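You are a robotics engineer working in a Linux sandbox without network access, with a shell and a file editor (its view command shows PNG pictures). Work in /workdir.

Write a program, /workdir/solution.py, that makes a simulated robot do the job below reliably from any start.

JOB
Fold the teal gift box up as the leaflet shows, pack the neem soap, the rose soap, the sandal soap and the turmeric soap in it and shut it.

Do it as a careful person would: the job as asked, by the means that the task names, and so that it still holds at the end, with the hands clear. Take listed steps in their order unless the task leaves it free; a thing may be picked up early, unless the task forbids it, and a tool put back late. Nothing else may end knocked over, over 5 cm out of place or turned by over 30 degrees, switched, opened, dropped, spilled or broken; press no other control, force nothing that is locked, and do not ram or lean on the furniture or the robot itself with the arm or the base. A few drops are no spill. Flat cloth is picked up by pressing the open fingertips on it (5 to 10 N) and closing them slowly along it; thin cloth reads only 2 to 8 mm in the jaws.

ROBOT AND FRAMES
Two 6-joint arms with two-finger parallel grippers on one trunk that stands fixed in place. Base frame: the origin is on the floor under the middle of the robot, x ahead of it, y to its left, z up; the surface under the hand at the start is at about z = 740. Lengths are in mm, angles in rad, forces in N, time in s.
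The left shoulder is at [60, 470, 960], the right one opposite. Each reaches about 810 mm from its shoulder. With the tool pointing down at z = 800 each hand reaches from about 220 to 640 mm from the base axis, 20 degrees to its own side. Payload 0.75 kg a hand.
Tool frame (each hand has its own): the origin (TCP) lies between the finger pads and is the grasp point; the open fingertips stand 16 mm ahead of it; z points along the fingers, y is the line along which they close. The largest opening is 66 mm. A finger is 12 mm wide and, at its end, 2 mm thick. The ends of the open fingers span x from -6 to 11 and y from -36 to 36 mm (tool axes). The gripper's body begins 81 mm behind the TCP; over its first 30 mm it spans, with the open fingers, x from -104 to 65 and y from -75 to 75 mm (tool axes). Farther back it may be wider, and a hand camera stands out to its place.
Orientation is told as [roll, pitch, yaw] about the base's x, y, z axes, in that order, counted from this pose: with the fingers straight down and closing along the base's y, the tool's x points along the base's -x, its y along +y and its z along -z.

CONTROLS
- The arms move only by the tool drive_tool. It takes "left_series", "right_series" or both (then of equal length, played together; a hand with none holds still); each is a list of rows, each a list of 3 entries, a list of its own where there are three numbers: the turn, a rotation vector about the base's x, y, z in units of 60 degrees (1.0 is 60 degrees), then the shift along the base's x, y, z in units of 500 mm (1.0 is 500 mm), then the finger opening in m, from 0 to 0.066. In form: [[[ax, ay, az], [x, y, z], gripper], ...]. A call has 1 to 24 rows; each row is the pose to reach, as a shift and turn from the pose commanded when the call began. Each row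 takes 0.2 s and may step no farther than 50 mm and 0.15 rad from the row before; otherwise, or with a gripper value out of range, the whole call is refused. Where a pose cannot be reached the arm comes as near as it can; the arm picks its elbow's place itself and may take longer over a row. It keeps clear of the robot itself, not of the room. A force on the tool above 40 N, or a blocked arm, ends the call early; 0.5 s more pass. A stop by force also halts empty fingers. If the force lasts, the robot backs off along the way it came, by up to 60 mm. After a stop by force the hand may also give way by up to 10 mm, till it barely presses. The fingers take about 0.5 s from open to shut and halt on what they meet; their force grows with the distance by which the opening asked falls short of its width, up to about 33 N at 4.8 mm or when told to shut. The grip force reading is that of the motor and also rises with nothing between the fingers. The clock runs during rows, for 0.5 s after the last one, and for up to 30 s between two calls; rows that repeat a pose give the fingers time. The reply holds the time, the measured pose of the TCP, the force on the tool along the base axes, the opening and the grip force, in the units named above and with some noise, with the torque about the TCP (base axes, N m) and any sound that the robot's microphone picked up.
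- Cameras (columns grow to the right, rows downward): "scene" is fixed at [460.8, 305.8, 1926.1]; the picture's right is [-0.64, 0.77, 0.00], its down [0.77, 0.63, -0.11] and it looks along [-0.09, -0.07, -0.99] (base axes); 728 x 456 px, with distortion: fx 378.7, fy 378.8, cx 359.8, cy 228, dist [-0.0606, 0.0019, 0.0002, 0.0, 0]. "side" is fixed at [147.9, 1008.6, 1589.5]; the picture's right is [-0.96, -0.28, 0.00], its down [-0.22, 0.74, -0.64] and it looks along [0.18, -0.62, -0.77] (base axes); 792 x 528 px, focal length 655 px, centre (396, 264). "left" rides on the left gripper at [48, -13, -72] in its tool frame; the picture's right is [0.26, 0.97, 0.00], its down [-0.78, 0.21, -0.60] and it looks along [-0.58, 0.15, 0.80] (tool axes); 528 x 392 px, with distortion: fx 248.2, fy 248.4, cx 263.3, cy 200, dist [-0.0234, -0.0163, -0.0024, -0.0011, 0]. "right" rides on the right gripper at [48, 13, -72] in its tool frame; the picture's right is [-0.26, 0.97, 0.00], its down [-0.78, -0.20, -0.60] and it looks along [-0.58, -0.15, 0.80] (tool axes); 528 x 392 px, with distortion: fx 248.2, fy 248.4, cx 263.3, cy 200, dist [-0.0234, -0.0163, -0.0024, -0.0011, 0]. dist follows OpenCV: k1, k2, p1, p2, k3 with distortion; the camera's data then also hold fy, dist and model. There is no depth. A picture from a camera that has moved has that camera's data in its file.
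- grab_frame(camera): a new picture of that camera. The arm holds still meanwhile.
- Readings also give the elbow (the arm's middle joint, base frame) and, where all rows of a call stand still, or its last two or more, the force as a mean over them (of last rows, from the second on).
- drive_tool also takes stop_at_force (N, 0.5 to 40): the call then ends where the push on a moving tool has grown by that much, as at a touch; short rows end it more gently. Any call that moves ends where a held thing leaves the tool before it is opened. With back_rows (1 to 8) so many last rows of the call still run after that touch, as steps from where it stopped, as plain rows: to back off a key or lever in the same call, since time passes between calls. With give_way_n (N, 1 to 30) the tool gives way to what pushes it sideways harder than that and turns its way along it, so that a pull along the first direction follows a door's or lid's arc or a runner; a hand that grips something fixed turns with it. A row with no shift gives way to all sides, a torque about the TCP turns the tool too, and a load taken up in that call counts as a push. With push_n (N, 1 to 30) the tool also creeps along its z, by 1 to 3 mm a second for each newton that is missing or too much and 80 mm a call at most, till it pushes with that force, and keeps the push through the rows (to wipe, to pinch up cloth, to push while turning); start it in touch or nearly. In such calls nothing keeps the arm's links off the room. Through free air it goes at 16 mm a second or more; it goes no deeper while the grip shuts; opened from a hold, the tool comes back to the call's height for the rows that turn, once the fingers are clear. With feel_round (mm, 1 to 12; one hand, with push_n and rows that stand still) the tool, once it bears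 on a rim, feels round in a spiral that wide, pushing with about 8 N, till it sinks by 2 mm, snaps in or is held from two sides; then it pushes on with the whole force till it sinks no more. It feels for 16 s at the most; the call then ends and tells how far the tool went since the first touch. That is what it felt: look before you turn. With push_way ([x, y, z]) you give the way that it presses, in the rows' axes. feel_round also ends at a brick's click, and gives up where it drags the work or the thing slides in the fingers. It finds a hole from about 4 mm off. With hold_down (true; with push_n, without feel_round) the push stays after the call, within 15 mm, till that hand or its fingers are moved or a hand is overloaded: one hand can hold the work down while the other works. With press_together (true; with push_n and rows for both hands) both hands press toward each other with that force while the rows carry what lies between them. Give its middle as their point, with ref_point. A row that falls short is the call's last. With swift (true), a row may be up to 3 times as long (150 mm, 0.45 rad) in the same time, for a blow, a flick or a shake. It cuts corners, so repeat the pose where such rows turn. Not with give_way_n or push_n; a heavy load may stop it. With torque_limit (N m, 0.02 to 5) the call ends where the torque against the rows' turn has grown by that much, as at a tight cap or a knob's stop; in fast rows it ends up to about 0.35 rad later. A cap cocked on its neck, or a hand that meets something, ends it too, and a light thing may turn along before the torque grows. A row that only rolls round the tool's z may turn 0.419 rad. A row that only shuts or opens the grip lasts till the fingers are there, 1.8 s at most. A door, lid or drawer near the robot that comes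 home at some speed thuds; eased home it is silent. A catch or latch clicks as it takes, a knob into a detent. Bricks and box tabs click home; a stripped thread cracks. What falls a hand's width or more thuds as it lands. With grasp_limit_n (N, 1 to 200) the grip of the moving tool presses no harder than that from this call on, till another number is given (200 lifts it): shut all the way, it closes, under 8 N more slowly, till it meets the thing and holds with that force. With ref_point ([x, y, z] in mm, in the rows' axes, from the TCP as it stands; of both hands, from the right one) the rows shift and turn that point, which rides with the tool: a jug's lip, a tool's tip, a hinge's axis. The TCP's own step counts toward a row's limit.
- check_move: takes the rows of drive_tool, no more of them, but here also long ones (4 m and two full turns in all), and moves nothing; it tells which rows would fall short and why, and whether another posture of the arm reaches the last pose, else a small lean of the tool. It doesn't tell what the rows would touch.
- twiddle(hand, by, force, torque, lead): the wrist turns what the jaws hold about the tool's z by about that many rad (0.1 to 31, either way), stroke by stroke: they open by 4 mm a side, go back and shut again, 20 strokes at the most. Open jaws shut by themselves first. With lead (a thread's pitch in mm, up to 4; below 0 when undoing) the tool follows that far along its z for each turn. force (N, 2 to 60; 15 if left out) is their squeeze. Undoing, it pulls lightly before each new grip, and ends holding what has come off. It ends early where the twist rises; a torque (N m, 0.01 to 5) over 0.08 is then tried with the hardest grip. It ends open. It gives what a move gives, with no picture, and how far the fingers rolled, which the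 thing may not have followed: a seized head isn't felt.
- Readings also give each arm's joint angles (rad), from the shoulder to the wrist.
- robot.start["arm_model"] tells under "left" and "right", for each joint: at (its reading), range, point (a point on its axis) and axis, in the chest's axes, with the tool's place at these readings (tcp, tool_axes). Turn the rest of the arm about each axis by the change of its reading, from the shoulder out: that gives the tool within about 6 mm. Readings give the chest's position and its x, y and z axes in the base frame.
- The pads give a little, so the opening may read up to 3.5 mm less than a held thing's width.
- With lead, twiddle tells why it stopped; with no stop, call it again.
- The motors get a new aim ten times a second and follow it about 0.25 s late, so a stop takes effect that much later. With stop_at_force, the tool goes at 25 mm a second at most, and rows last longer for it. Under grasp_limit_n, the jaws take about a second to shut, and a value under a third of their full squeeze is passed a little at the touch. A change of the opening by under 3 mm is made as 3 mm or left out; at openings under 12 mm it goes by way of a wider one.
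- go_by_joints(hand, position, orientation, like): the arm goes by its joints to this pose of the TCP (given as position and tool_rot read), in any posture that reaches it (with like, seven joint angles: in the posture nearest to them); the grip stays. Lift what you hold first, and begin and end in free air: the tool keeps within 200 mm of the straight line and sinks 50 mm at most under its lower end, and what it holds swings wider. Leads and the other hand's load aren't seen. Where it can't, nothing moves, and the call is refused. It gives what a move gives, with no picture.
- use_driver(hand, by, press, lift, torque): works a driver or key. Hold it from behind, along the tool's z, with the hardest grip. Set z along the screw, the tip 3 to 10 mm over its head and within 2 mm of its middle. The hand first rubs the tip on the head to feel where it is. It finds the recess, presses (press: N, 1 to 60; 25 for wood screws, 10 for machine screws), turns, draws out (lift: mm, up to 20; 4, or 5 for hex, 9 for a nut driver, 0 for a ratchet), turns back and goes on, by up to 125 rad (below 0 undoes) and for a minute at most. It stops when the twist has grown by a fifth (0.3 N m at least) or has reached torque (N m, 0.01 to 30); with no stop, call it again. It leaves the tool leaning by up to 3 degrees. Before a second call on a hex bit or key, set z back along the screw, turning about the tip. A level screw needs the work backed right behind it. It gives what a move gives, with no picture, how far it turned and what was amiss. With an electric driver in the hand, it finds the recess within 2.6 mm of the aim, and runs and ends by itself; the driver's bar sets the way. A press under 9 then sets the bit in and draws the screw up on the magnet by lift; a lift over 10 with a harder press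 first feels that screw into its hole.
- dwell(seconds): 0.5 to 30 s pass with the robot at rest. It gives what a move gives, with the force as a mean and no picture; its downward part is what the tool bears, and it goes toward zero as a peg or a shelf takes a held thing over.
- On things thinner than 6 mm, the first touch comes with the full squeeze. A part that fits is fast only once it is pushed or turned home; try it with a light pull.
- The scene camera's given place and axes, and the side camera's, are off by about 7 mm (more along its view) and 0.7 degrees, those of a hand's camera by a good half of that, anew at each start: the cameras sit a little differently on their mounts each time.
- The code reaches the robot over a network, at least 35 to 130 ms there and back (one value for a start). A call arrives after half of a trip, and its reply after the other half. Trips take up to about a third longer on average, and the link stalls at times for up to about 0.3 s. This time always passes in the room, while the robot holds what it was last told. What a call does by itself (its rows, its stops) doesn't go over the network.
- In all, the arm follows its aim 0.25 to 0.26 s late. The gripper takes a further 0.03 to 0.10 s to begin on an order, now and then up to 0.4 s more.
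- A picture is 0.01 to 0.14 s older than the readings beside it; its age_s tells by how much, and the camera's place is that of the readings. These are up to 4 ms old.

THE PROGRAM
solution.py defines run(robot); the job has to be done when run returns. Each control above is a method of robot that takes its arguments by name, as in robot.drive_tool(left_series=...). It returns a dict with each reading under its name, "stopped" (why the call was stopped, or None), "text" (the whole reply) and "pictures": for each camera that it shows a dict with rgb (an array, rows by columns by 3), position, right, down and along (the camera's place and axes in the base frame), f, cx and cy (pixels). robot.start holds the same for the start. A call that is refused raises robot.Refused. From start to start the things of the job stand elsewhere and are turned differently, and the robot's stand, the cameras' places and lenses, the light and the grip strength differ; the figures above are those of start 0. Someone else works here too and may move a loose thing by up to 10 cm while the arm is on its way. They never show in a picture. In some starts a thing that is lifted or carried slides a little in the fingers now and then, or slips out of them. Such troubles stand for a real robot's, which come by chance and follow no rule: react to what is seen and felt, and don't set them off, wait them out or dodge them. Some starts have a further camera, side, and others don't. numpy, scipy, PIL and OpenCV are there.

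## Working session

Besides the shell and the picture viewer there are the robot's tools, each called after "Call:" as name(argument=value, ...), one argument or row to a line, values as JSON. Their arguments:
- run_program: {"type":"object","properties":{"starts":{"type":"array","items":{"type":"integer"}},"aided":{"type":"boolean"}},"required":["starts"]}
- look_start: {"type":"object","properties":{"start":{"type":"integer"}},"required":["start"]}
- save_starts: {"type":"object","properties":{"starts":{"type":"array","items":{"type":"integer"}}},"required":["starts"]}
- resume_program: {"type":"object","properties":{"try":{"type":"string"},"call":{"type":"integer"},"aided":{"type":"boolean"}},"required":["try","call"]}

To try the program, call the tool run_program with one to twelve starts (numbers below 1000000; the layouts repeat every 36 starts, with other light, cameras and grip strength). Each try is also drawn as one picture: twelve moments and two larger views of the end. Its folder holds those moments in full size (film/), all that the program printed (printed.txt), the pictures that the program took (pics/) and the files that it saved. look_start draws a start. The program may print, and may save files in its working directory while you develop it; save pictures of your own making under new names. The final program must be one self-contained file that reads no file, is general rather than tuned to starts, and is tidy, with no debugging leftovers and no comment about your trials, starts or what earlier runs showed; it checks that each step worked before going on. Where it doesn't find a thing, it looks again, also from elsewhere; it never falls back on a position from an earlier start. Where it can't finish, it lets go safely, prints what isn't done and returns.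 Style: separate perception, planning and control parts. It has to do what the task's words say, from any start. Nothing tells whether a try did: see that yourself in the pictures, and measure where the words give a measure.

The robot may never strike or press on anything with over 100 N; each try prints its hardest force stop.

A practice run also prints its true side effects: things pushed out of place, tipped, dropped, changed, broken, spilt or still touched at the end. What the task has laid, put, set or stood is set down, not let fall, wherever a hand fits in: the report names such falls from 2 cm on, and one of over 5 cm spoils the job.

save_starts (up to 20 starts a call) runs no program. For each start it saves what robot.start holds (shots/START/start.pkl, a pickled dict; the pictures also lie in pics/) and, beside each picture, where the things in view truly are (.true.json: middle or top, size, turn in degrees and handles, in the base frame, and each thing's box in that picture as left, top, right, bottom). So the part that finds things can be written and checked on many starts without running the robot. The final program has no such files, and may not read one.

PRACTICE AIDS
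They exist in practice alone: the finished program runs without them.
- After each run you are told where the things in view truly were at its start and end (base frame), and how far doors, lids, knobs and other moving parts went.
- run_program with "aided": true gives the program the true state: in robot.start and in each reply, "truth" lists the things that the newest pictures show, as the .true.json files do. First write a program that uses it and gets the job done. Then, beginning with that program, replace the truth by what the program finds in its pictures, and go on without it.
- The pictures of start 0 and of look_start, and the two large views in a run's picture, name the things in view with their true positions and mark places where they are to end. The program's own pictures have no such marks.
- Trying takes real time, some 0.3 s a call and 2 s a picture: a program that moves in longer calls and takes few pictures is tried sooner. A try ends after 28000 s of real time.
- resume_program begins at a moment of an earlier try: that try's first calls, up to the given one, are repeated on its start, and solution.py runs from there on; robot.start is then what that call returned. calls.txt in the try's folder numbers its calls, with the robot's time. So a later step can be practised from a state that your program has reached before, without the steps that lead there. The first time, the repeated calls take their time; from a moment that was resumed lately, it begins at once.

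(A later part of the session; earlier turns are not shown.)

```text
truly, parts that move: teal gift box front wall turns from 90 (shut) to 0 (open) degrees: -0 at the start, -0.1 to 90.6 on the way, 89.5 at the end; teal gift box wall top turns from 90 (shut) to 0 (open) degrees: -0 at the start, -0.2 to 105.9 on the way, 90.3 at the end; teal gift box right front ear turns from 90 (shut) to 0 (open) degrees: -0 at the start, -24.6 to 147.2 on the way, 89.6 at the end; teal gift box right side turns from 90 (shut) to 0 (open) degrees: 0 at the start, -0.1 to 144.6 on the way, 89.2 at the end; teal gift box inner wall turns from 90 (shut) to 0 (open) degrees: -0 at the start, -2 to 109.8 on the way, 90.3 at the end; teal gift box back wall turns from 90 (shut) to 0 (open) degrees: -0 at the start, -0.9 to 90.5 on the way, 87.7 at the end; teal gift box right back ear turns from 90 (shut) to 0 (open) degrees: 0 at the start, -24.5 to 149.1 on the way, 89.4 at the end; teal gift box left front ear turns from 90 (shut) to 0 (open) degrees: -0 at the start, -20.8 to 152.1 on the way, 89.6 at the end
DONE 758 1579.8

start 6: the program ran to its end; ended at 1429 s after 676 calls; force stops 1, the hardest at 40 N; side effects: none; picture: runs/093_start6/film.png
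truly, at the start (base frame, mm): teal gift box middle [270.0, 233.0, 741.0], turned -90.0 degrees; neem soap middle [317.0, -147.0, 754.0], turned 54.0 degrees; teal gift box inside top [272.0, 233.0, 743.0], turned -90.0 degrees; rose soap middle [382.0, -199.0, 754.0], turned 49.0 degrees; sandal soap middle [381.0, -66.0, 754.0], turned 47.0 degrees; turmeric soap middle [447.0, -118.0, 754.0], turned 53.0 degrees; teal gift box right back ear middle [360.0, 107.0, 741.0], turned to 0.0 degrees (shut 90.0, open 0.0); guest soap tray middle [382.0, -133.0, 747.0], turned -39.0 degrees; teal gift box right side middle [270.0, 107.0, 741.0], turned to 0.0 degrees (shut 90.0, open 0.0); teal gift box back wall middle [361.0, 232.0, 741.0], turned to -0.0 degrees (shut 90.0, open 0.0); teal gift box right lid wing middle [449.0, 117.0, 741.0], turned to 0.0 degrees (shut 90.0, open 0.0); teal gift box lid middle [446.0, 232.0, 741.0], turned to -0.0 degrees (shut 90.0, open 0.0); teal gift box right front ear middle [177.0, 108.0, 741.0], turned to -0.0 degrees (shut 90.0, open 0.0); teal gift box front wall middle [179.0, 233.0, 741.0], turned to -0.0 degrees (shut 90.0, open 0.0); teal gift box wall top middle [152.0, 233.0, 741.0], turned to -0.0 degrees (shut 90.0, open 0.0); teal gift box left back ear middle [361.0, 358.0, 741.0], turned to 0.0 degrees (shut 90.0, open 0.0)
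truly, at the end (base frame, mm): teal gift box middle [384.0, 114.0, 741.0], turned -20.0 degrees; neem soap middle [342.0, 112.0, 753.0], turned -18.0 degrees; teal gift box inside top [384.0, 116.0, 743.0], turned -20.0 degrees; rose soap middle [415.0, 83.0, 753.0], turned 160.0 degrees; sandal soap middle [355.0, 164.0, 753.0], turned 161.0 degrees; turmeric soap middle [432.0, 134.0, 753.0], turned 160.0 degrees; guest soap tray middle [380.0, -136.0, 747.0], turned -38.0 degrees; teal gift box left back ear middle [335.0, 199.0, 766.0], turned to 89.4 degrees (shut 90.0, open 0.0); teal gift box left lid wing middle [293.0, 151.0, 771.0], turned to 87.7 degrees (shut 90.0, open 0.0); teal gift box left side middle [288.0, 148.0, 766.0], turned to 89.6 degrees (shut 90.0, open 0.0); teal gift box back wall middle [407.0, 178.0, 766.0], turned to 87.3 degrees (shut 90.0, open 0.0); teal gift box lid middle [386.0, 121.0, 789.0], turned to 92.7 degrees (shut 90.0, open 0.0); box leaflet middle [520.0, 665.0, 873.0], turned -90.0 degrees; teal gift box left front ear middle [294.0, 79.0, 766.0], turned to 89.6 degrees (shut 90.0, open 0.0); teal gift box right back ear middle [475.0, 149.0, 766.0], turned to 89.4 degrees (shut 90.0, open 0.0)
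truly, parts that move: teal gift box right back ear turns from 90 (shut) to 0 (open) degrees: 0 at the start, -18.4 to 149.7 on the way, 89.4 at the end; teal gift box right side turns from 90 (shut) to 0 (open) degrees: 0 at the start, 0 to 144.3 on the way, 89.7 at the end; teal gift box back wall turns from 90 (shut) to 0 (open) degrees: -0 at the start, -0.5 to 90.4 on the way, 87.3 at the end; teal gift box right lid wing turns from 90 (shut) to 0 (open) degrees: 0 at the start, 0 to 154.8 on the way, 90.7 at the end; teal gift box lid turns from 90 (shut) to 0 (open) degrees: -0 at the start, -0.1 to 92.7 on the way, 92.7 at the end; teal gift box right front ear turns from 90 (shut) to 0 (open) degrees: -0 at the start, -18.1 to 149.7 on the way, 89.6 at the end; teal gift box front wall turns from 90 (shut) to 0 (open) degrees: -0 at the start, -1 to 90.6 on the way, 89.4 at the end; teal gift box wall top turns from 90 (shut) to 0 (open) degrees: -0 at the start, -0.1 to 106.3 on the way, 92.1 at the end
DONE 676 1428.6

start 8: the program ran to its end; ended at 1596 s after 777 calls; force stops 0; side effects: none; picture: runs/093_start8/film.png
truly, at the start (base frame, mm): teal gift box middle [321.0, 195.0, 741.0], turned -96.0 degrees; neem soap middle [416.0, -124.0, 754.0], turned -113.0 degrees; teal gift box inside top [322.0, 195.0, 743.0], turned -96.0 degrees; rose soap middle [340.0, -88.0, 754.0], turned -118.0 degrees; sandal soap middle [370.0, -218.0, 754.0], turned -120.0 degrees; turmeric soap middle [295.0, -181.0, 754.0], turned -114.0 degrees; teal gift box right side middle [308.0, 70.0, 741.0], turned to 0.0 degrees (shut 90.0, open 0.0); teal gift box right back ear middle [398.0, 61.0, 741.0], turned to 0.0 degrees (shut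 90.0, open 0.0); guest soap tray middle [355.0, -153.0, 747.0], turned 154.0 degrees; teal gift box back wall middle [411.0, 186.0, 741.0], turned to -0.0 degrees (shut 90.0, open 0.0); teal gift box right front ear middle [216.0, 79.0, 741.0], turned to -0.0 degrees (shut 90.0, open 0.0); teal gift box right lid wing middle [488.0, 63.0, 741.0], turned to 0.0 degrees (shut 90.0, open 0.0); teal gift box front wall middle [230.0, 204.0, 741.0], turned to -0.0 degrees (shut 90.0, open 0.0); teal gift box lid middle [496.0, 177.0, 741.0], turned to -0.0 degrees (shut 90.0, open 0.0); teal gift box wall top middle [203.0, 206.0, 741.0], turned to -0.0 degrees (shut 90.0, open 0.0); teal gift box inner wall middle [176.0, 209.0, 741.0], turned to -0.0 degrees (shut 90.0, open 0.0)
truly, at the end (base frame, mm): teal gift box middle [369.0, 77.0, 741.0], turned -1.0 degrees; neem soap middle [328.0, 60.0, 753.0], turned 179.0 degrees; teal gift box inside top [370.0, 79.0, 743.0], turned -1.0 degrees; rose soap middle [411.0, 57.0, 753.0], turned -2.0 degrees; sandal soap middle [331.0, 114.0, 753.0], turned -2.0 degrees; turmeric soap middle [410.0, 112.0, 753.0], turned -3.0 degrees; guest soap tray middle [346.0, -159.0, 747.0], turned 154.0 degrees; teal gift box left back ear middle [296.0, 143.0, 766.0], turned to 89.4 degrees (shut 90.0, open 0.0); teal gift box back wall middle [371.0, 145.0, 766.0], turned to 87.3 degrees (shut 90.0, open 0.0); box leaflet middle [533.0, 616.0, 873.0], turned -91.0 degrees; teal gift box lid middle [370.0, 85.0, 789.0], turned to 92.7 degrees (shut 90.0, open 0.0); teal gift box left lid wing middle [272.0, 84.0, 772.0], turned to 87.7 degrees (shut 90.0, open 0.0); teal gift box right back ear middle [446.0, 139.0, 766.0], turned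 to 89.4 degrees (shut 90.0, open 0.0); teal gift box left side middle [268.0, 80.0, 766.0], turned to 89.2 degrees (shut 90.0, open 0.0); teal gift box wall top middle [368.0, 14.0, 790.0], turned to 90.4 degrees (shut 90.0, open 0.0); teal gift box right front ear middle [440.0, 12.0, 766.0], turned to 89.6 degrees (shut 90.0, open 0.0)
truly, parts that move: teal gift box right side turns from 90 (shut) to 0 (open) degrees: 0 at the start, 0 to 146.6 on the way, 89.2 at the end; teal gift box right back ear turns from 90 (shut) to 0 (open) degrees: 0 at the start, -27.9 to 148.5 on the way, 89.4 at the end; teal gift box back wall turns from 90 (shut) to 0 (open) degrees: -0 at the start, -0.9 to 90.5 on the way, 87.3 at the end; teal gift box right front ear turns from 90 (shut) to 0 (open) degrees: -0 at the start, -27.9 to 145.4 on the way, 89.6 at the end; teal gift box right lid wing turns from 90 (shut) to 0 (open) degrees: 0 at the start, 0 to 155.3 on the way, 90.8 at the end; teal gift box front wall turns from 90 (shut) to 0 (open) degrees: -0 at the start, -2.4 to 90.5 on the way, 89.4 at the end; teal gift box lid turns from 90 (shut) to 0 (open) degrees: -0 at the start, -0.1 to 92.7 on the way, 92.7 at the end; teal gift box wall top turns from 90 (shut) to 0 (open) degrees: -0 at the start, -0.1 to 107.9 on the way, 90.4 at the end
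DONE 777 1596.0

start 11: the program ran to its end; ended at 1938 s after 879 calls; force stops 1, the hardest at 40 N; side effects: soap dish was pushed out of place; picture: runs/093_start11/film.png
truly, at the start (base frame, mm): teal gift box middle [308.0, 143.0, 741.0], turned -101.0 degrees; neem soap middle [352.0, -230.0, 754.0], turned 102.0 degrees; teal gift box inside top [310.0, 143.0, 743.0], turned -101.0 degrees; rose soap middle [435.0, -217.0, 754.0], turned 97.0 degrees; sandal soap middle [336.0, -127.0, 754.0], turned 95.0 degrees; turmeric soap middle [419.0, -115.0, 754.0], turned 101.0 degrees; teal gift box back wall middle [397.0, 125.0, 741.0], turned to -0.0 degrees (shut 90.0, open 0.0); teal gift box lid middle [481.0, 108.0, 741.0], turned to -0.0 degrees (shut 90.0, open 0.0); teal gift box left back ear middle [421.0, 248.0, 741.0], turned to 0.0 degrees (shut 90.0, open 0.0); teal gift box left lid wing middle [507.0, 220.0, 741.0], turned to 0.0 degrees (shut 90.0, open 0.0); teal gift box left side middle [333.0, 266.0, 741.0], turned to 0.0 degrees (shut 90.0, open 0.0); teal gift box right back ear middle [372.0, 2.0, 741.0], turned to 0.0 degrees (shut 90.0, open 0.0); teal gift box right lid wing middle [461.0, -5.0, 741.0], turned to 0.0 degrees (shut 90.0, open 0.0); teal gift box right side middle [283.0, 20.0, 741.0], turned to 0.0 degrees (shut 90.0, open 0.0); teal gift box lid flap middle [561.0, 92.0, 741.0], turned to 0.0 degrees (shut 90.0, open 0.0); teal gift box front wall middle [219.0, 161.0, 741.0], turned to -0.0 degrees (shut 90.0, open 0.0)
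truly, at the end (base frame, mm): teal gift box middle [432.0, -93.0, 741.0], turned 42.0 degrees; neem soap middle [389.0, -127.0, 753.0], turned 45.0 degrees; teal gift box inside top [431.0, -91.0, 743.0], turned 42.0 degrees; rose soap middle [456.0, -68.0, 753.0], turned -137.0 degrees; sandal soap middle [372.0, -87.0, 753.0], turned -135.0 degrees; turmeric soap middle [433.0, -31.0, 753.0], turned -140.0 degrees; guest soap tray middle [525.0, -296.0, 747.0], turned 9.0 degrees; teal gift box left front ear middle [422.0, -188.0, 765.0], turned to 89.6 degrees (shut 90.0, open 0.0); teal gift box wall top middle [475.0, -140.0, 789.0], turned to 94.5 degrees (shut 90.0, open 0.0); teal gift box front wall middle [478.0, -142.0, 766.0], turned to 89.4 degrees (shut 90.0, open 0.0); teal gift box inner wall middle [473.0, -137.0, 765.0], turned to 84.6 degrees (shut 90.0, open 0.0); teal gift box left side middle [358.0, -161.0, 766.0], turned to 91.1 degrees (shut 90.0, open 0.0); teal gift box left back ear middle [334.0, -95.0, 765.0], turned to 86.6 degrees (shut 90.0, open 0.0); teal gift box left lid wing middle [277.0, -84.0, 825.0], turned to 50.6 degrees (shut 90.0, open 0.0); teal gift box lid flap middle [351.0, -4.0, 889.0], turned to 73.5 degrees (shut 90.0, open 0.0); teal gift box right side middle [507.0, -24.0, 766.0], turned to 89.8 degrees (shut 90.0, open 0.0)
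truly, parts that move: teal gift box back wall turns from 90 (shut) to 0 (open) degrees: -0 at the start, -0.7 to 90.6 on the way, 21.4 at the end; teal gift box lid turns from 90 (shut) to 0 (open) degrees: -0 at the start, -0 to 116 on the way, 56.3 at the end; teal gift box left back ear turns from 90 (shut) to 0 (open) degrees: 0 at the start, -21.9 to 151.7 on the way, 86.6 at the end; teal gift box left lid wing turns from 90 (shut) to 0 (open) degrees: 0 at the start, 0 to 87.7 on the way, 50.6 at the end; teal gift box left side turns from 90 (shut) to 0 (open) degrees: 0 at the start, 0 to 144.2 on the way, 91.1 at the end; teal gift box right back ear turns from 90 (shut) to 0 (open) degrees: 0 at the start, -29 to 149.5 on the way, 85.4 at the end; teal gift box right lid wing turns from 90 (shut) to 0 (open) degrees: 0 at the start, 0 to 145.1 on the way, 83.2 at the end; teal gift box right side turns from 90 (shut) to 0 (open) degrees: 0 at the start, 0 to 147.1 on the way, 89.8 at the end
UNFINISHED shutting the lid the lid does not stay shut

start 12: the program ran to its end; ended at 1479 s after 691 calls; force stops 0; side effects: none; picture: runs/093_start12/film.png
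truly, at the start (base frame, mm): teal gift box middle [326.0, 158.0, 741.0], turned -71.0 degrees; neem soap middle [460.0, -94.0, 754.0], turned -63.0 degrees; teal gift box inside top [328.0, 158.0, 743.0], turned -71.0 degrees; rose soap middle [383.0, -128.0, 754.0], turned -68.0 degrees; sandal soap middle [502.0, -189.0, 754.0], turned -70.0 degrees; turmeric soap middle [425.0, -223.0, 754.0], turned -64.0 degrees; teal gift box front wall middle [240.0, 129.0, 741.0], turned to -0.0 degrees (shut 90.0, open 0.0); teal gift box back wall middle [412.0, 187.0, 741.0], turned to -0.0 degrees (shut 90.0, open 0.0); teal gift box wall top middle [214.0, 120.0, 741.0], turned to -0.0 degrees (shut 90.0, open 0.0); teal gift box right side middle [367.0, 39.0, 741.0], turned to 0.0 degrees (shut 90.0, open 0.0); teal gift box inner wall middle [189.0, 111.0, 741.0], turned to -0.0 degrees (shut 90.0, open 0.0); teal gift box right front ear middle [279.0, 9.0, 741.0], turned to -0.0 degrees (shut 90.0, open 0.0); teal gift box left side middle [286.0, 277.0, 741.0], turned to 0.0 degrees (shut 90.0, open 0.0); teal gift box right back ear middle [452.0, 68.0, 741.0], turned to 0.0 degrees (shut 90.0, open 0.0); teal gift box left front ear middle [199.0, 247.0, 741.0], turned to -0.0 degrees (shut 90.0, open 0.0); teal gift box left back ear middle [372.0, 305.0, 741.0], turned to 0.0 degrees (shut 90.0, open 0.0)
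truly, at the end (base frame, mm): teal gift box middle [351.0, 69.0, 741.0], turned -1.0 degrees; neem soap middle [309.0, 53.0, 753.0], turned -2.0 degrees; teal gift box inside top [351.0, 70.0, 743.0], turned -1.0 degrees; rose soap middle [392.0, 49.0, 753.0], turned -1.0 degrees; sandal soap middle [309.0, 104.0, 753.0], turned 178.0 degrees; turmeric soap middle [392.0, 103.0, 753.0], turned 179.0 degrees; guest soap tray middle [455.0, -156.0, 747.0], turned -156.0 degrees; teal gift box left back ear middle [278.0, 133.0, 766.0], turned to 89.4 degrees (shut 90.0, open 0.0); teal gift box back wall middle [352.0, 136.0, 766.0], turned to 87.3 degrees (shut 90.0, open 0.0); teal gift box right front ear middle [423.0, 4.0, 766.0], turned to 89.6 degrees (shut 90.0, open 0.0); teal gift box wall top middle [350.0, 5.0, 789.0], turned to 90.7 degrees (shut 90.0, open 0.0); box leaflet middle [593.0, 561.0, 873.0], turned -90.0 degrees; teal gift box right back ear middle [427.0, 131.0, 766.0], turned to 89.4 degrees (shut 90.0, open 0.0); teal gift box lid middle [352.0, 76.0, 789.0], turned to 92.7 degrees (shut 90.0, open 0.0); teal gift box front wall middle [350.0, 2.0, 766.0], turned to 89.4 degrees (shut 90.0, open 0.0); teal gift box left lid wing middle [254.0, 74.0, 772.0], turned to 87.7 degrees (shut 90.0, open 0.0)
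truly, parts that move: teal gift box front wall turns from 90 (shut) to 0 (open) degrees: -0 at the start, -0.4 to 90.6 on the way, 89.4 at the end; teal gift box back wall turns from 90 (shut) to 0 (open) degrees: -0 at the start, -1.4 to 90.5 on the way, 87.3 at the end; teal gift box wall top turns from 90 (shut) to 0 (open) degrees: -0 at the start, -0.2 to 107.7 on the way, 90.7 at the end; teal gift box right side turns from 90 (shut) to 0 (open) degrees: 0 at the start, 0 to 145.6 on the way, 89.2 at the end; teal gift box inner wall turns from 90 (shut) to 0 (open) degrees: -0 at the start, -2.3 to 110.9 on the way, 89.5 at the end; teal gift box right front ear turns from 90 (shut) to 0 (open) degrees: -0 at the start, -26.3 to 148 on the way, 89.6 at the end; teal gift box left side turns from 90 (shut) to 0 (open) degrees: 0 at the start, 0 to 145.5 on the way, 89.2 at the end; teal gift box right back ear turns from 90 (shut) to 0 (open) degrees: 0 at the start, -26.3 to 147.6 on the way, 89.4 at the end
DONE 691 1478.8

start 13: the program ran to its end; ended at 1473 s after 715 calls; force stops 0; side effects: none; picture: runs/093_start13/film.png
truly, at the start (base frame, mm): teal gift box middle [273.0, 226.0, 741.0], turned -70.0 degrees; neem soap middle [339.0, -68.0, 754.0], turned 54.0 degrees; teal gift box inside top [274.0, 227.0, 743.0], turned -70.0 degrees; rose soap middle [404.0, -122.0, 754.0], turned 49.0 degrees; sandal soap middle [405.0, 12.0, 754.0], turned 47.0 degrees; turmeric soap middle [470.0, -41.0, 754.0], turned 53.0 degrees; guest soap tray middle [405.0, -55.0, 747.0], turned -39.0 degrees; teal gift box back wall middle [358.0, 258.0, 741.0], turned to -0.0 degrees (shut 90.0, open 0.0); teal gift box right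 side middle [316.0, 108.0, 741.0], turned to 0.0 degrees (shut 90.0, open 0.0); teal gift box right front ear middle [229.0, 77.0, 741.0], turned to -0.0 degrees (shut 90.0, open 0.0); teal gift box lid middle [438.0, 287.0, 741.0], turned to -0.0 degrees (shut 90.0, open 0.0); teal gift box left back ear middle [314.0, 375.0, 741.0], turned to 0.0 degrees (shut 90.0, open 0.0); teal gift box left lid wing middle [401.0, 396.0, 741.0], turned to 0.0 degrees (shut 90.0, open 0.0); teal gift box right back ear middle [401.0, 140.0, 741.0], turned to 0.0 degrees (shut 90.0, open 0.0); teal gift box right lid wing middle [480.0, 180.0, 741.0], turned to 0.0 degrees (shut 90.0, open 0.0); teal gift box lid flap middle [514.0, 315.0, 741.0], turned to 0.0 degrees (shut 90.0, open 0.0)
truly, at the end (base frame, mm): teal gift box middle [406.0, 188.0, 741.0], turned -19.0 degrees; neem soap middle [362.0, 182.0, 753.0], turned -18.0 degrees; teal gift box inside top [407.0, 190.0, 743.0], turned -19.0 degrees; rose soap middle [439.0, 153.0, 753.0], turned 162.0 degrees; sandal soap middle [373.0, 236.0, 753.0], turned 162.0 degrees; turmeric soap middle [452.0, 208.0, 753.0], turned 162.0 degrees; teal gift box left back ear middle [356.0, 273.0, 766.0], turned to 89.4 degrees (shut 90.0, open 0.0); teal gift box left lid wing middle [315.0, 224.0, 770.0], turned to 87.8 degrees (shut 90.0, open 0.0); teal gift box left side middle [310.0, 221.0, 766.0], turned to 89.6 degrees (shut 90.0, open 0.0); teal gift box back wall middle [428.0, 253.0, 766.0], turned to 87.4 degrees (shut 90.0, open 0.0); teal gift box lid middle [409.0, 195.0, 788.0], turned to 93.6 degrees (shut 90.0, open 0.0); guest soap tray middle [400.0, -57.0, 747.0], turned -40.0 degrees; teal gift box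 wall top middle [386.0, 128.0, 789.0], turned to 92.8 degrees (shut 90.0, open 0.0); teal gift box lid flap middle [388.0, 136.0, 768.0], turned to 86.0 degrees (shut 90.0, open 0.0); teal gift box right back ear middle [497.0, 224.0, 766.0], turned to 89.4 degrees (shut 90.0, open 0.0); teal gift box inner wall middle [387.0, 132.0, 766.0], turned to 86.4 degrees (shut 90.0, open 0.0)
truly, parts that move: teal gift box back wall turns from 90 (shut) to 0 (open) degrees: -0 at the start, -1 to 90.1 on the way, 87.4 at the end; teal gift box right side turns from 90 (shut) to 0 (open) degrees: 0 at the start, 0 to 144.4 on the way, 89.7 at the end; teal gift box right front ear turns from 90 (shut) to 0 (open) degrees: -0 at the start, -21.9 to 148.6 on the way, 89.6 at the end; teal gift box lid turns from 90 (shut) to 0 (open) degrees: -0 at the start, -0.4 to 93.6 on the way, 93.6 at the end; teal gift box left back ear turns from 90 (shut) to 0 (open) degrees: 0 at the start, -20.4 to 151.9 on the way, 89.4 at the end; teal gift box left lid wing turns from 90 (shut) to 0 (open) degrees: 0 at the start, 0 to 90.2 on the way, 87.8 at the end; teal gift box right back ear turns from 90 (shut) to 0 (open) degrees: 0 at the start, -22 to 148.6 on the way, 89.4 at the end; teal gift box right lid wing turns from 90 (shut) to 0 (open) degrees: 0 at the start, 0 to 151 on the way, 87.8 at the end
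DONE 715 1472.5

start 15: the program ran to its end; ended at 1594 s after 733 calls; force stops 0; side effects: none; picture: runs/093_start15/film.png
truly, at the start (base frame, mm): teal gift box middle [318.0, 172.0, 741.0], turned -84.0 degrees; neem soap middle [445.0, -147.0, 754.0], turned -31.0 degrees; teal gift box inside top [320.0, 172.0, 743.0], turned -84.0 degrees; rose soap middle [398.0, -217.0, 754.0], turned -36.0 degrees; sandal soap middle [531.0, -206.0, 754.0], turned -38.0 degrees; turmeric soap middle [484.0, -275.0, 754.0], turned -32.0 degrees; guest soap tray middle [464.0, -211.0, 747.0], turned -124.0 degrees; teal gift box right side middle [331.0, 46.0, 741.0], turned to 0.0 degrees (shut 90.0, open 0.0); teal gift box back wall middle [409.0, 180.0, 741.0], turned to -0.0 degrees (shut 90.0, open 0.0); teal gift box front wall middle [228.0, 163.0, 741.0], turned to -0.0 degrees (shut 90.0, open 0.0); teal gift box right back ear middle [420.0, 55.0, 741.0], turned to 0.0 degrees (shut 90.0, open 0.0); teal gift box right front ear middle [239.0, 38.0, 741.0], turned to -0.0 degrees (shut 90.0, open 0.0); teal gift box wall top middle [201.0, 160.0, 741.0], turned to -0.0 degrees (shut 90.0, open 0.0); teal gift box inner wall middle [174.0, 158.0, 741.0], turned to -0.0 degrees (shut 90.0, open 0.0); teal gift box left side middle [306.0, 297.0, 741.0], turned to 0.0 degrees (shut 90.0, open 0.0); teal gift box lid middle [494.0, 189.0, 741.0], turned to -0.0 degrees (shut 90.0, open 0.0)
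truly, at the end (base frame, mm): teal gift box middle [355.0, 18.0, 741.0], turned -3.0 degrees; neem soap middle [310.0, 6.0, 753.0], turned -5.0 degrees; teal gift box inside top [355.0, 20.0, 743.0], turned -3.0 degrees; rose soap middle [395.0, 3.0, 753.0], turned 177.0 degrees; sandal soap middle [315.0, 56.0, 753.0], turned 176.0 degrees; turmeric soap middle [398.0, 54.0, 753.0], turned 180.0 degrees; guest soap tray middle [477.0, -222.0, 747.0], turned -124.0 degrees; teal gift box wall top middle [352.0, -46.0, 789.0], turned to 91.7 degrees (shut 90.0, open 0.0); teal gift box front wall middle [352.0, -49.0, 766.0], turned to 89.4 degrees (shut 90.0, open 0.0); teal gift box inner wall middle [352.0, -42.0, 766.0], turned to 87.4 degrees (shut 90.0, open 0.0); teal gift box lid flap middle [352.0, -37.0, 769.0], turned to 86.8 degrees (shut 90.0, open 0.0); box leaflet middle [579.0, 563.0, 873.0], turned -90.0 degrees; teal gift box left front ear middle [279.0, -42.0, 766.0], turned to 89.6 degrees (shut 90.0, open 0.0); teal gift box right side middle [456.0, 13.0, 766.0], turned to 90.2 degrees (shut 90.0, open 0.0); teal gift box right lid wing middle [452.0, 18.0, 771.0], turned to 90.1 degrees (shut 90.0, open 0.0); teal gift box left back ear middle [283.0, 85.0, 766.0], turned to 89.4 degrees (shut 90.0, open 0.0)
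truly, parts that move: teal gift box right side turns from 90 (shut) to 0 (open) degrees: 0 at the start, 0 to 145.8 on the way, 90.2 at the end; teal gift box back wall turns from 90 (shut) to 0 (open) degrees: -0 at the start, -1.8 to 89.8 on the way, 87.3 at the end; teal gift box front wall turns from 90 (shut) to 0 (open) degrees: -0 at the start, -0.3 to 90.7 on the way, 89.4 at the end; teal gift box right back ear turns from 90 (shut) to 0 (open) degrees: 0 at the start, -26.8 to 149.3 on the way, 89.4 at the end; teal gift box right front ear turns from 90 (shut) to 0 (open) degrees: -0 at the start, -26.8 to 145.5 on the way, 89.6 at the end; teal gift box wall top turns from 90 (shut) to 0 (open) degrees: -0 at the start, -0.1 to 106.2 on the way, 91.7 at the end; teal gift box inner wall turns from 90 (shut) to 0 (open) degrees: -0 at the start, -0 to 109.1 on the way, 87.4 at the end; teal gift box left side turns from 90 (shut) to 0 (open) degrees: 0 at the start, 0 to 146 on the way, 89.4 at the end
DONE 733 1593.5

start 17: the program ran to its end; ended at 1505 s after 692 calls; force stops 0; side effects: none; picture: runs/093_start17/film.png
truly, at the start (base frame, mm): teal gift box middle [325.0, 98.0, 741.0], turned -90.0 degrees; neem soap middle [452.0, -132.0, 754.0], turned -53.0 degrees; teal gift box inside top [327.0, 98.0, 743.0], turned -90.0 degrees; rose soap middle [383.0, -179.0, 754.0], turned -58.0 degrees; sandal soap middle [510.0, -219.0, 754.0], turned -60.0 degrees; turmeric soap middle [441.0, -265.0, 754.0], turned -54.0 degrees; guest soap tray middle [446.0, -199.0, 747.0], turned -146.0 degrees; teal gift box back wall middle [416.0, 98.0, 741.0], turned to -0.0 degrees (shut 90.0, open 0.0); teal gift box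 front wall middle [234.0, 99.0, 741.0], turned to -0.0 degrees (shut 90.0, open 0.0); teal gift box right side middle [324.0, -27.0, 741.0], turned to 0.0 degrees (shut 90.0, open 0.0); teal gift box left side middle [326.0, 224.0, 741.0], turned to 0.0 degrees (shut 90.0, open 0.0); teal gift box wall top middle [207.0, 99.0, 741.0], turned to -0.0 degrees (shut 90.0, open 0.0); teal gift box right back ear middle [414.0, -28.0, 741.0], turned to 0.0 degrees (shut 90.0, open 0.0); teal gift box left back ear middle [416.0, 223.0, 741.0], turned to 0.0 degrees (shut 90.0, open 0.0); teal gift box inner wall middle [180.0, 99.0, 741.0], turned to -0.0 degrees (shut 90.0, open 0.0); teal gift box lid middle [501.0, 97.0, 741.0], turned to -0.0 degrees (shut 90.0, open 0.0)
truly, at the end (base frame, mm): teal gift box middle [353.0, 22.0, 741.0], turned -1.0 degrees; neem soap middle [309.0, 5.0, 753.0], turned -2.0 degrees; teal gift box inside top [353.0, 24.0, 743.0], turned -1.0 degrees; rose soap middle [393.0, -3.0, 753.0], turned 179.0 degrees; sandal soap middle [312.0, 56.0, 753.0], turned 177.0 degrees; turmeric soap middle [392.0, 51.0, 753.0], turned 178.0 degrees; guest soap tray middle [448.0, -197.0, 747.0], turned -146.0 degrees; teal gift box right front ear middle [424.0, -43.0, 766.0], turned to 89.6 degrees (shut 90.0, open 0.0); teal gift box wall top middle [352.0, -42.0, 790.0], turned to 90.6 degrees (shut 90.0, open 0.0); teal gift box front wall middle [352.0, -45.0, 766.0], turned to 89.4 degrees (shut 90.0, open 0.0); teal gift box inner wall middle [352.0, -38.0, 766.0], turned to 89.7 degrees (shut 90.0, open 0.0); box leaflet middle [585.0, 520.0, 873.0], turned -91.0 degrees; teal gift box lid flap middle [352.0, -34.0, 770.0], turned to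 85.8 degrees (shut 90.0, open 0.0); teal gift box left front ear middle [279.0, -41.0, 766.0], turned to 89.6 degrees (shut 90.0, open 0.0); teal gift box left back ear middle [279.0, 86.0, 766.0], turned to 89.4 degrees (shut 90.0, open 0.0); teal gift box right side middle [454.0, 20.0, 766.0], turned to 89.7 degrees (shut 90.0, open 0.0)
truly, parts that move: teal gift box back wall turns from 90 (shut) to 0 (open) degrees: -0 at the start, -2 to 90.5 on the way, 87.3 at the end; teal gift box front wall turns from 90 (shut) to 0 (open) degrees: -0 at the start, -2.3 to 90.6 on the way, 89.4 at the end; teal gift box right side turns from 90 (shut) to 0 (open) degrees: 0 at the start, 0 to 144.9 on the way, 89.7 at the end; teal gift box left side turns from 90 (shut) to 0 (open) degrees: 0 at the start, 0 to 147.2 on the way, 89.2 at the end; teal gift box wall top turns from 90 (shut) to 0 (open) degrees: -0 at the start, -0 to 107 on the way, 90.6 at the end; teal gift box right back ear turns from 90 (shut) to 0 (open) degrees: 0 at the start, -24.7 to 147.4 on the way, 89.4 at the end; teal gift box left back ear turns from 90 (shut) to 0 (open) degrees: 0 at the start, -29.9 to 151.2 on the way, 89.4 at the end; teal gift box inner wall turns from 90 (shut) to 0 (open) degrees: -0 at the start, -3.2 to 111.1 on the way, 89.7 at the end
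DONE 692 1504.1
```

```bash
cd /workdir; cp solution.py /tmp/sol_093.py; cp -r src /tmp/src_093; python3 dev/brief.py 093_start{1,2,4,6,8,11,12,13,15,17}; sed -n '/== shutting/,$p' runs/093_start11/log.txt | cut -c1-200; grep -h -B3 -A3 '!!.*stopped' runs/093_start{1,2,6,11}/log.txt | cut -c1-170
```

```text
093_start1 t1537  | T s | p20(21) b30(32) s !132 b48(49) b86(83) c p8(9) p32(34) b78(79) b85(86) | c E !246 !249 !251 E E | c p22(23) b11(15) b27(30) b58(63) ROLL up click LOCK | c p34(34) b91(91) c p32(33) b56(55) p33(33) b51(50) | T S S [the soap is not in] S S S [the soap is not in] S | c LID TUCK PRESS | P T
093_start2 t1470  | T s | p30(31) b79(79) b88(85) c !153 p19(22) b40(44) b81(82) c b86(86) | c E E | c p19(22) b31(37) b57(61) ROLL up !376 click LOCK !392 | c p32(34) b92(92) c p34(33) b54(52) p33(31) b53(52) | T S S S S | LID PRESS | P T
093_start4 t1580  | T s | s p1(1) p17(17) b43(42) b74(74) c b85(85) c p26(25) b68(70) b83(84) c b85(86) | c E E | c p21(21) b28(36) b56(61) ROLL up up LOCK click | c p34(33) b83(82) b89(88) c p24(24) b52(51) p31(30) b52(49) | T S S S S | c LID PRESS | T
093_start6 t1429  | T !24 T s | p32(32) b80(80) b86(86) c p23(20) b37(35) b76(79) b84(86) | c E E | c p20(20) b28(36) b56(61) ROLL up LOCK click | c p30(33) b93(91) c p32(33) b55(52) p33(32) b54(53) | T S S S S | LID PRESS | P T
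093_start8 t1596  | T s | p22(23) b49(49) b88(86) c p0(1) p2(2) p28(30) b72(73) b84(85) b85(86) | c E c E | c p8(10) p17(19) c b32(35) b58(62) ROLL up click LOCK | c p24(25) b84(84) b89(91) c p33(34) b54(53) p35(32) b52(50) | T S S S S | c LID PRESS | P T
093_start11 t1937  | T s | p26(27) b71(68) b87(85) c p-0(1) p29(29) b80(80) b87(87) | c E E | c p21(22) b29(30) b59(64) ROLL up click LOCK | c p25(24) b84(83) c p34(33) b51(50) p34(32) b52(51) | T S S S S | c LID !627 c LID c MOVED [the box has been moved] c MOVED [the box has been moved] c LID c LID c LID c LID LID UNFINISHED the lid does not stay shut
093_start12 t1479  | T s | p22(23) b44(44) b83(82) b88(86) c p31(31) b77(79) b85(86) | c E E | c p21(21) b33(36) b54(60) ROLL up up LOCK click | c p31(33) b87(87) c p31(33) b54(54) p5(3) p34(31) b52(49) | S S S S | c LID PRESS | P T
093_start13 t1472  | T s | s p18(18) b33(33) s b78(80) b84(86) c p30(31) b46(47) b78(79) b84(86) | c E E | c p13(21) b19(30) b26(39) b54(62) ROLL up LOCK click | c p33(32) b86(87) c p33(33) b54(51) p34(32) b53(51) | T S S S S | LID PRESS | P T
093_start15 t1594  | T s | p1(0) p2(2) p21(21) b43(42) b80(81) b85(86) c p7(6) p34(34) b78(80) b84(86) | c E c E | c p22(20) b34(35) b59(61) ROLL up click LOCK | c p24(24) b79(79) b90(90) c p21(22) b55(52) p32(30) b51(48) | T S S S S | c LID PRESS | T
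093_start17 t1504  | T | p3(3) p15(15) b37(37) b82(80) b88(87) c p3(4) p26(24) b73(76) b83(85) | c E E | c p14(15) b29(31) b54(61) ROLL up click LOCK !395(reach) [out of reach] | c p19(19) b83(84) c b90(90) c p30(30) b52(51) p33(32) b47(45) | S S S S | c LID PRESS | T
== shutting the lid
  carry [360.  10. 100.]
   pinch 2.0 32.3
592 t1220 look [356   9  99] e [-1.9  2.5  0. ] 341/0  fw=83(89) wt=71(95) lfe=82(90) 1.2s
  raise_lid
   pinch 2.1 20.1
614 t1269 look [355  11  99] e [-2.3  2.2  0.3] 291/8  fw=83(89) wt=71(95) bw=23 l=11(0) f=44(50) lfe=82(90) 2.3s
  close_lid
  tuck_flap
  !! 627 ['l'] stopped in row 11 (left hand): the force on the tool passed its limit  [] [ 3 -1  0]
   blocked in tuck_flap stopped in row 11 (left hand): the force on the to
   blocked in close_lid stopped in row 11 (left hand): the force on the to
  free_hands
634 t1322 look [388 -30 128] e [-2.1  0.9 -0.1] 285/2  wt=70(94) bw=50 l=19(21) f=63(62) lfe=82(90) lw=46 rw=83(80) 4.1s
  carry [350.  30.  90.]
   pinch 2.0 33.4
645 t1348 look [350  22  91] e [-2.5  1.  -0.1] 242/3  fw=84(89) wt=69(94) lfe=82(90) lw=53(51) 1.2s
  close_lid
  tuck_flap
670 t1414 look [ 356 -108   90] e [-1.3  2.5 -0.1] 222/6  fw=83(89) wt=69(94) bw=50 l=20 f=78(75) lfe=82(90) lw=51 rw=80(78) 2.9s
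  carry [350.  30.  90.]
   hover 673 MOVED [-52.  35.  20.]
   blocked in carry the box has been moved
  free_hands
680 t1437 look [303 -71 109] e [-0.2  2.1 -0.8] 176/86  fw=84(89) wt=69(94) bw=40 l=74 f=98(75) lfe=82(90) rw=73(66) 1.4s
  carry [350.  30.  90.]
   hover 683 MOVED [-1. -4.  0.]
   blocked in carry the box has been moved
  free_hands
689 t1460 look [302 -79 108] e [-2.1  1.3  0.1] 206/10  wt=74(94) bw=18 l=82 f=75(76) lfe=83(90) rw=83(83) 1.5s
  carry [350.  30.  90.]
   pinch 2.0 33.3
703 t1491 look [352  26  90] e [-0.2  2.4 -0.3] 244/15  fw=83(89) wt=73(94) bw=2 l=81(63) f=56(76) lfe=83(90) 1.4s
  close_lid
  tuck_flap
727 t1555 look [382 -38 111] e [-1.9  0.7 -0.2] 216/32  wt=73(94) bw=6 l=80(62) f=55(76) lfe=83(90) lw=56 rw=86 3.6s
  carry [340.  60.  80.]
   pinch 2.0 33.0
738 t1578 look [338  56  80] e [-0.7  0.9  0.1] 243/17  wt=79(94) bw=6(19) l=80(62) f=56(75) lbe=80(87) lw=56(51) 1.1s
  raise_lid
   pinch 2.0 20.3
760 t1625 look [337  56  80] e [-1.2  0.8  0.2] 282/12  fw=83(89) wt=80(94) bw=32(19) l=21(38) f=72(57) lbe=80(87) lw=50(51) 2.7s
  close_lid
  tuck_flap
784 t1692 look [366 -13 109] e [-1.2  1.4 -0.1] 265/22  fw=84(89) wt=80(95) bw=29 l=37(51) f=91(73) lfe=83(90) lw=42(51) rw=84(83) 3.6s
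  carry [350.  30.  90.]
   pinch 2.0 33.2
797 t1722 look [347  23  91] e [-2.   2.2  0.2] 231/23  fw=84(89) wt=80(95) bw=25 l=39(55) f=91(73) lfe=82(90) lw=45(51) 1.4s
  close_lid
  tuck_flap
820 t1785 look [376 -44 112] e [-1.8  0.3 -0.2] 232/13  wt=80(95) bw=28 l=44(55) f=87(73) lfe=83(90) lw=49 rw=84 3.9s
  carry [350.  30.  90.]
   pinch 2.0 33.4
831 t1809 look [349  31  90] e [-1.3  2.6 -0.2] 237/19  fw=83(89) wt=75(95) l=43(55) f=87(73) lbe=80(87) 1.3s
  close_lid
  tuck_flap
855 t1872 look [377 -38 108] e [-2.1  2.2 -0.5] 262/12  fw=84(89) wt=75(94) bw=29 l=51(55) f=78(73) lfe=83(90) lw=48 rw=85 4.5s
  close_lid
  tuck_flap
879 t1937 look [429 -91 132] e [-1.4  0.8 -0.2] 298/2  wt=75(94) bw=22 l=57 f=73(74) lfe=83(90) lbe=80(87) lw=51(51) rw=86 4.6s
UNFINISHED the lid does not stay shut
126 t236 look [336  77   4] e [ 0.9 -0.3  0.5] 421/14  0.8s
  bend left [-35. 102.] 1
   touch left -0.2 err [0.8, -1.1, 0.5]
  !! 132 ['l'] stopped in row 11 (left hand): the force on the tool passed its limit  [] [ 1 -3  2]
   blocked in bend stopped in row 11 (left hand): the force on the to
  free_hands
137 t255 look [339  65   4] e [ 0.7 -0.3  0.1] 391/21  ls=48(49) lfe=1(0) lbe=2(0) 0.7s
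--
  turn_ears
   touch left -0.8 err [-1.2, -0.1, 0.5]
   pinch 2.1 14.6
  !! 246 ['r'] stopped in row 21 (right hand): the force on the tool passed its limit [] [10 12  1]
   blocked in turn_ears stopped in row 21 (right hand): the force on the t
  free_hands
  !! 249 ['r'] stopped in row 9 (right hand): the force on the tool passed its limit  [] [-25 -24  -7]
  !! 251 ['r'] stopped in row 5 (right hand): the force on the tool passed its limit  [] [-26 -22  -7]
258 t501 look [349   6  90] e [-0.4  1.9 -0.1] 350/1  lfe=1(0) rs=74(74) rfe=80(81) 1.0s
  turn_ears
   touch left -0.7 err [0.4, 1.1, 0.5]
--
  prise right [ -35. -102.] -1
   touch right 0.3 err [-0.8, -0.1, 0.5]
   slack 0.6
  !! 153 ['r'] stopped in row 18 (right hand): the force on the tool passed its limit [] [0 3 4]
   blocked in prise stopped in row 18 (right hand): the force on the t
  free_hands
158 t317 look [358 -24  21] e [-2.3  1.  -0.4] 289/0  rs=19(22) rfe=-0(0) rbe=0(0) 1.2s
--
  raise_wall
   pinch 2.2 17.5
362 t772 look [346 -52  95] e [-2.3  1.4 -0.4] 155/2  fw=20(22) lbe=75(87) 1.2s
  !! 376 ['r'] stopped in row 2 (left hand): the force on the tool passed its limit a [] [0 1 0]
  !! 377 ['l']  ['heard: click, click'] [ 5 -6 12]
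   blocked in roll_front stopped in row 2 (left hand): the force on the too
  free_hands
385 t819 look [346 -51  95] e [-2.1  1.4 -0.3] 331/1  fw=86(90) wt=84(80) iw=79(98) ls=92(90) rs=90(91) 3.7s
  lock_front
   pinch 8.3 28.3
  !! 392 ['r'] stopped in row 2 (right hand): the force on the tool passed its limit  [] [-4 -6  0]
   blocked in lock_front stopped in row 2 (right hand): the force on the to
  free_hands
397 t843 look [345 -47  95] e [-2.3  2.2 -0.4] 355/0  fw=87(90) wt=73(82) iw=88(98) 2.5s
--
   errors [ -3.   1.   7.   2.   0.   0.   0.   0.  -0.   0.   0.   0.  -0.  -0.  -0.  28.   2.   2.   0.   0.   0.   0.  -0.  -1.  -1.  -1.   0.   3.   3.  11.  -3.   0.
  tray [ 390. -132.  144.] [8. 1. 3.]
  slide_tray [ 390. -250.  144.  620. -250.  144.]
  !! 24 ['r'] stopped in row 1 (right hand): the force on the tool passed its limit  [] [1 2 0]
   blocked in slide_tray stopped in row 1 (right hand): the force on the to
  free_hands
29 t67 look [274 232   0] e [ 4.4 -0.7  0.5] 409/0  0.6s
--
614 t1269 look [355  11  99] e [-2.3  2.2  0.3] 291/8  fw=83(89) wt=71(95) bw=23 l=11(0) f=44(50) lfe=82(90) 2.3s
  close_lid
  tuck_flap
  !! 627 ['l'] stopped in row 11 (left hand): the force on the tool passed its limit  [] [ 3 -1  0]
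   blocked in tuck_flap stopped in row 11 (left hand): the force on the to
   blocked in close_lid stopped in row 11 (left hand): the force on the to
  free_hands
```

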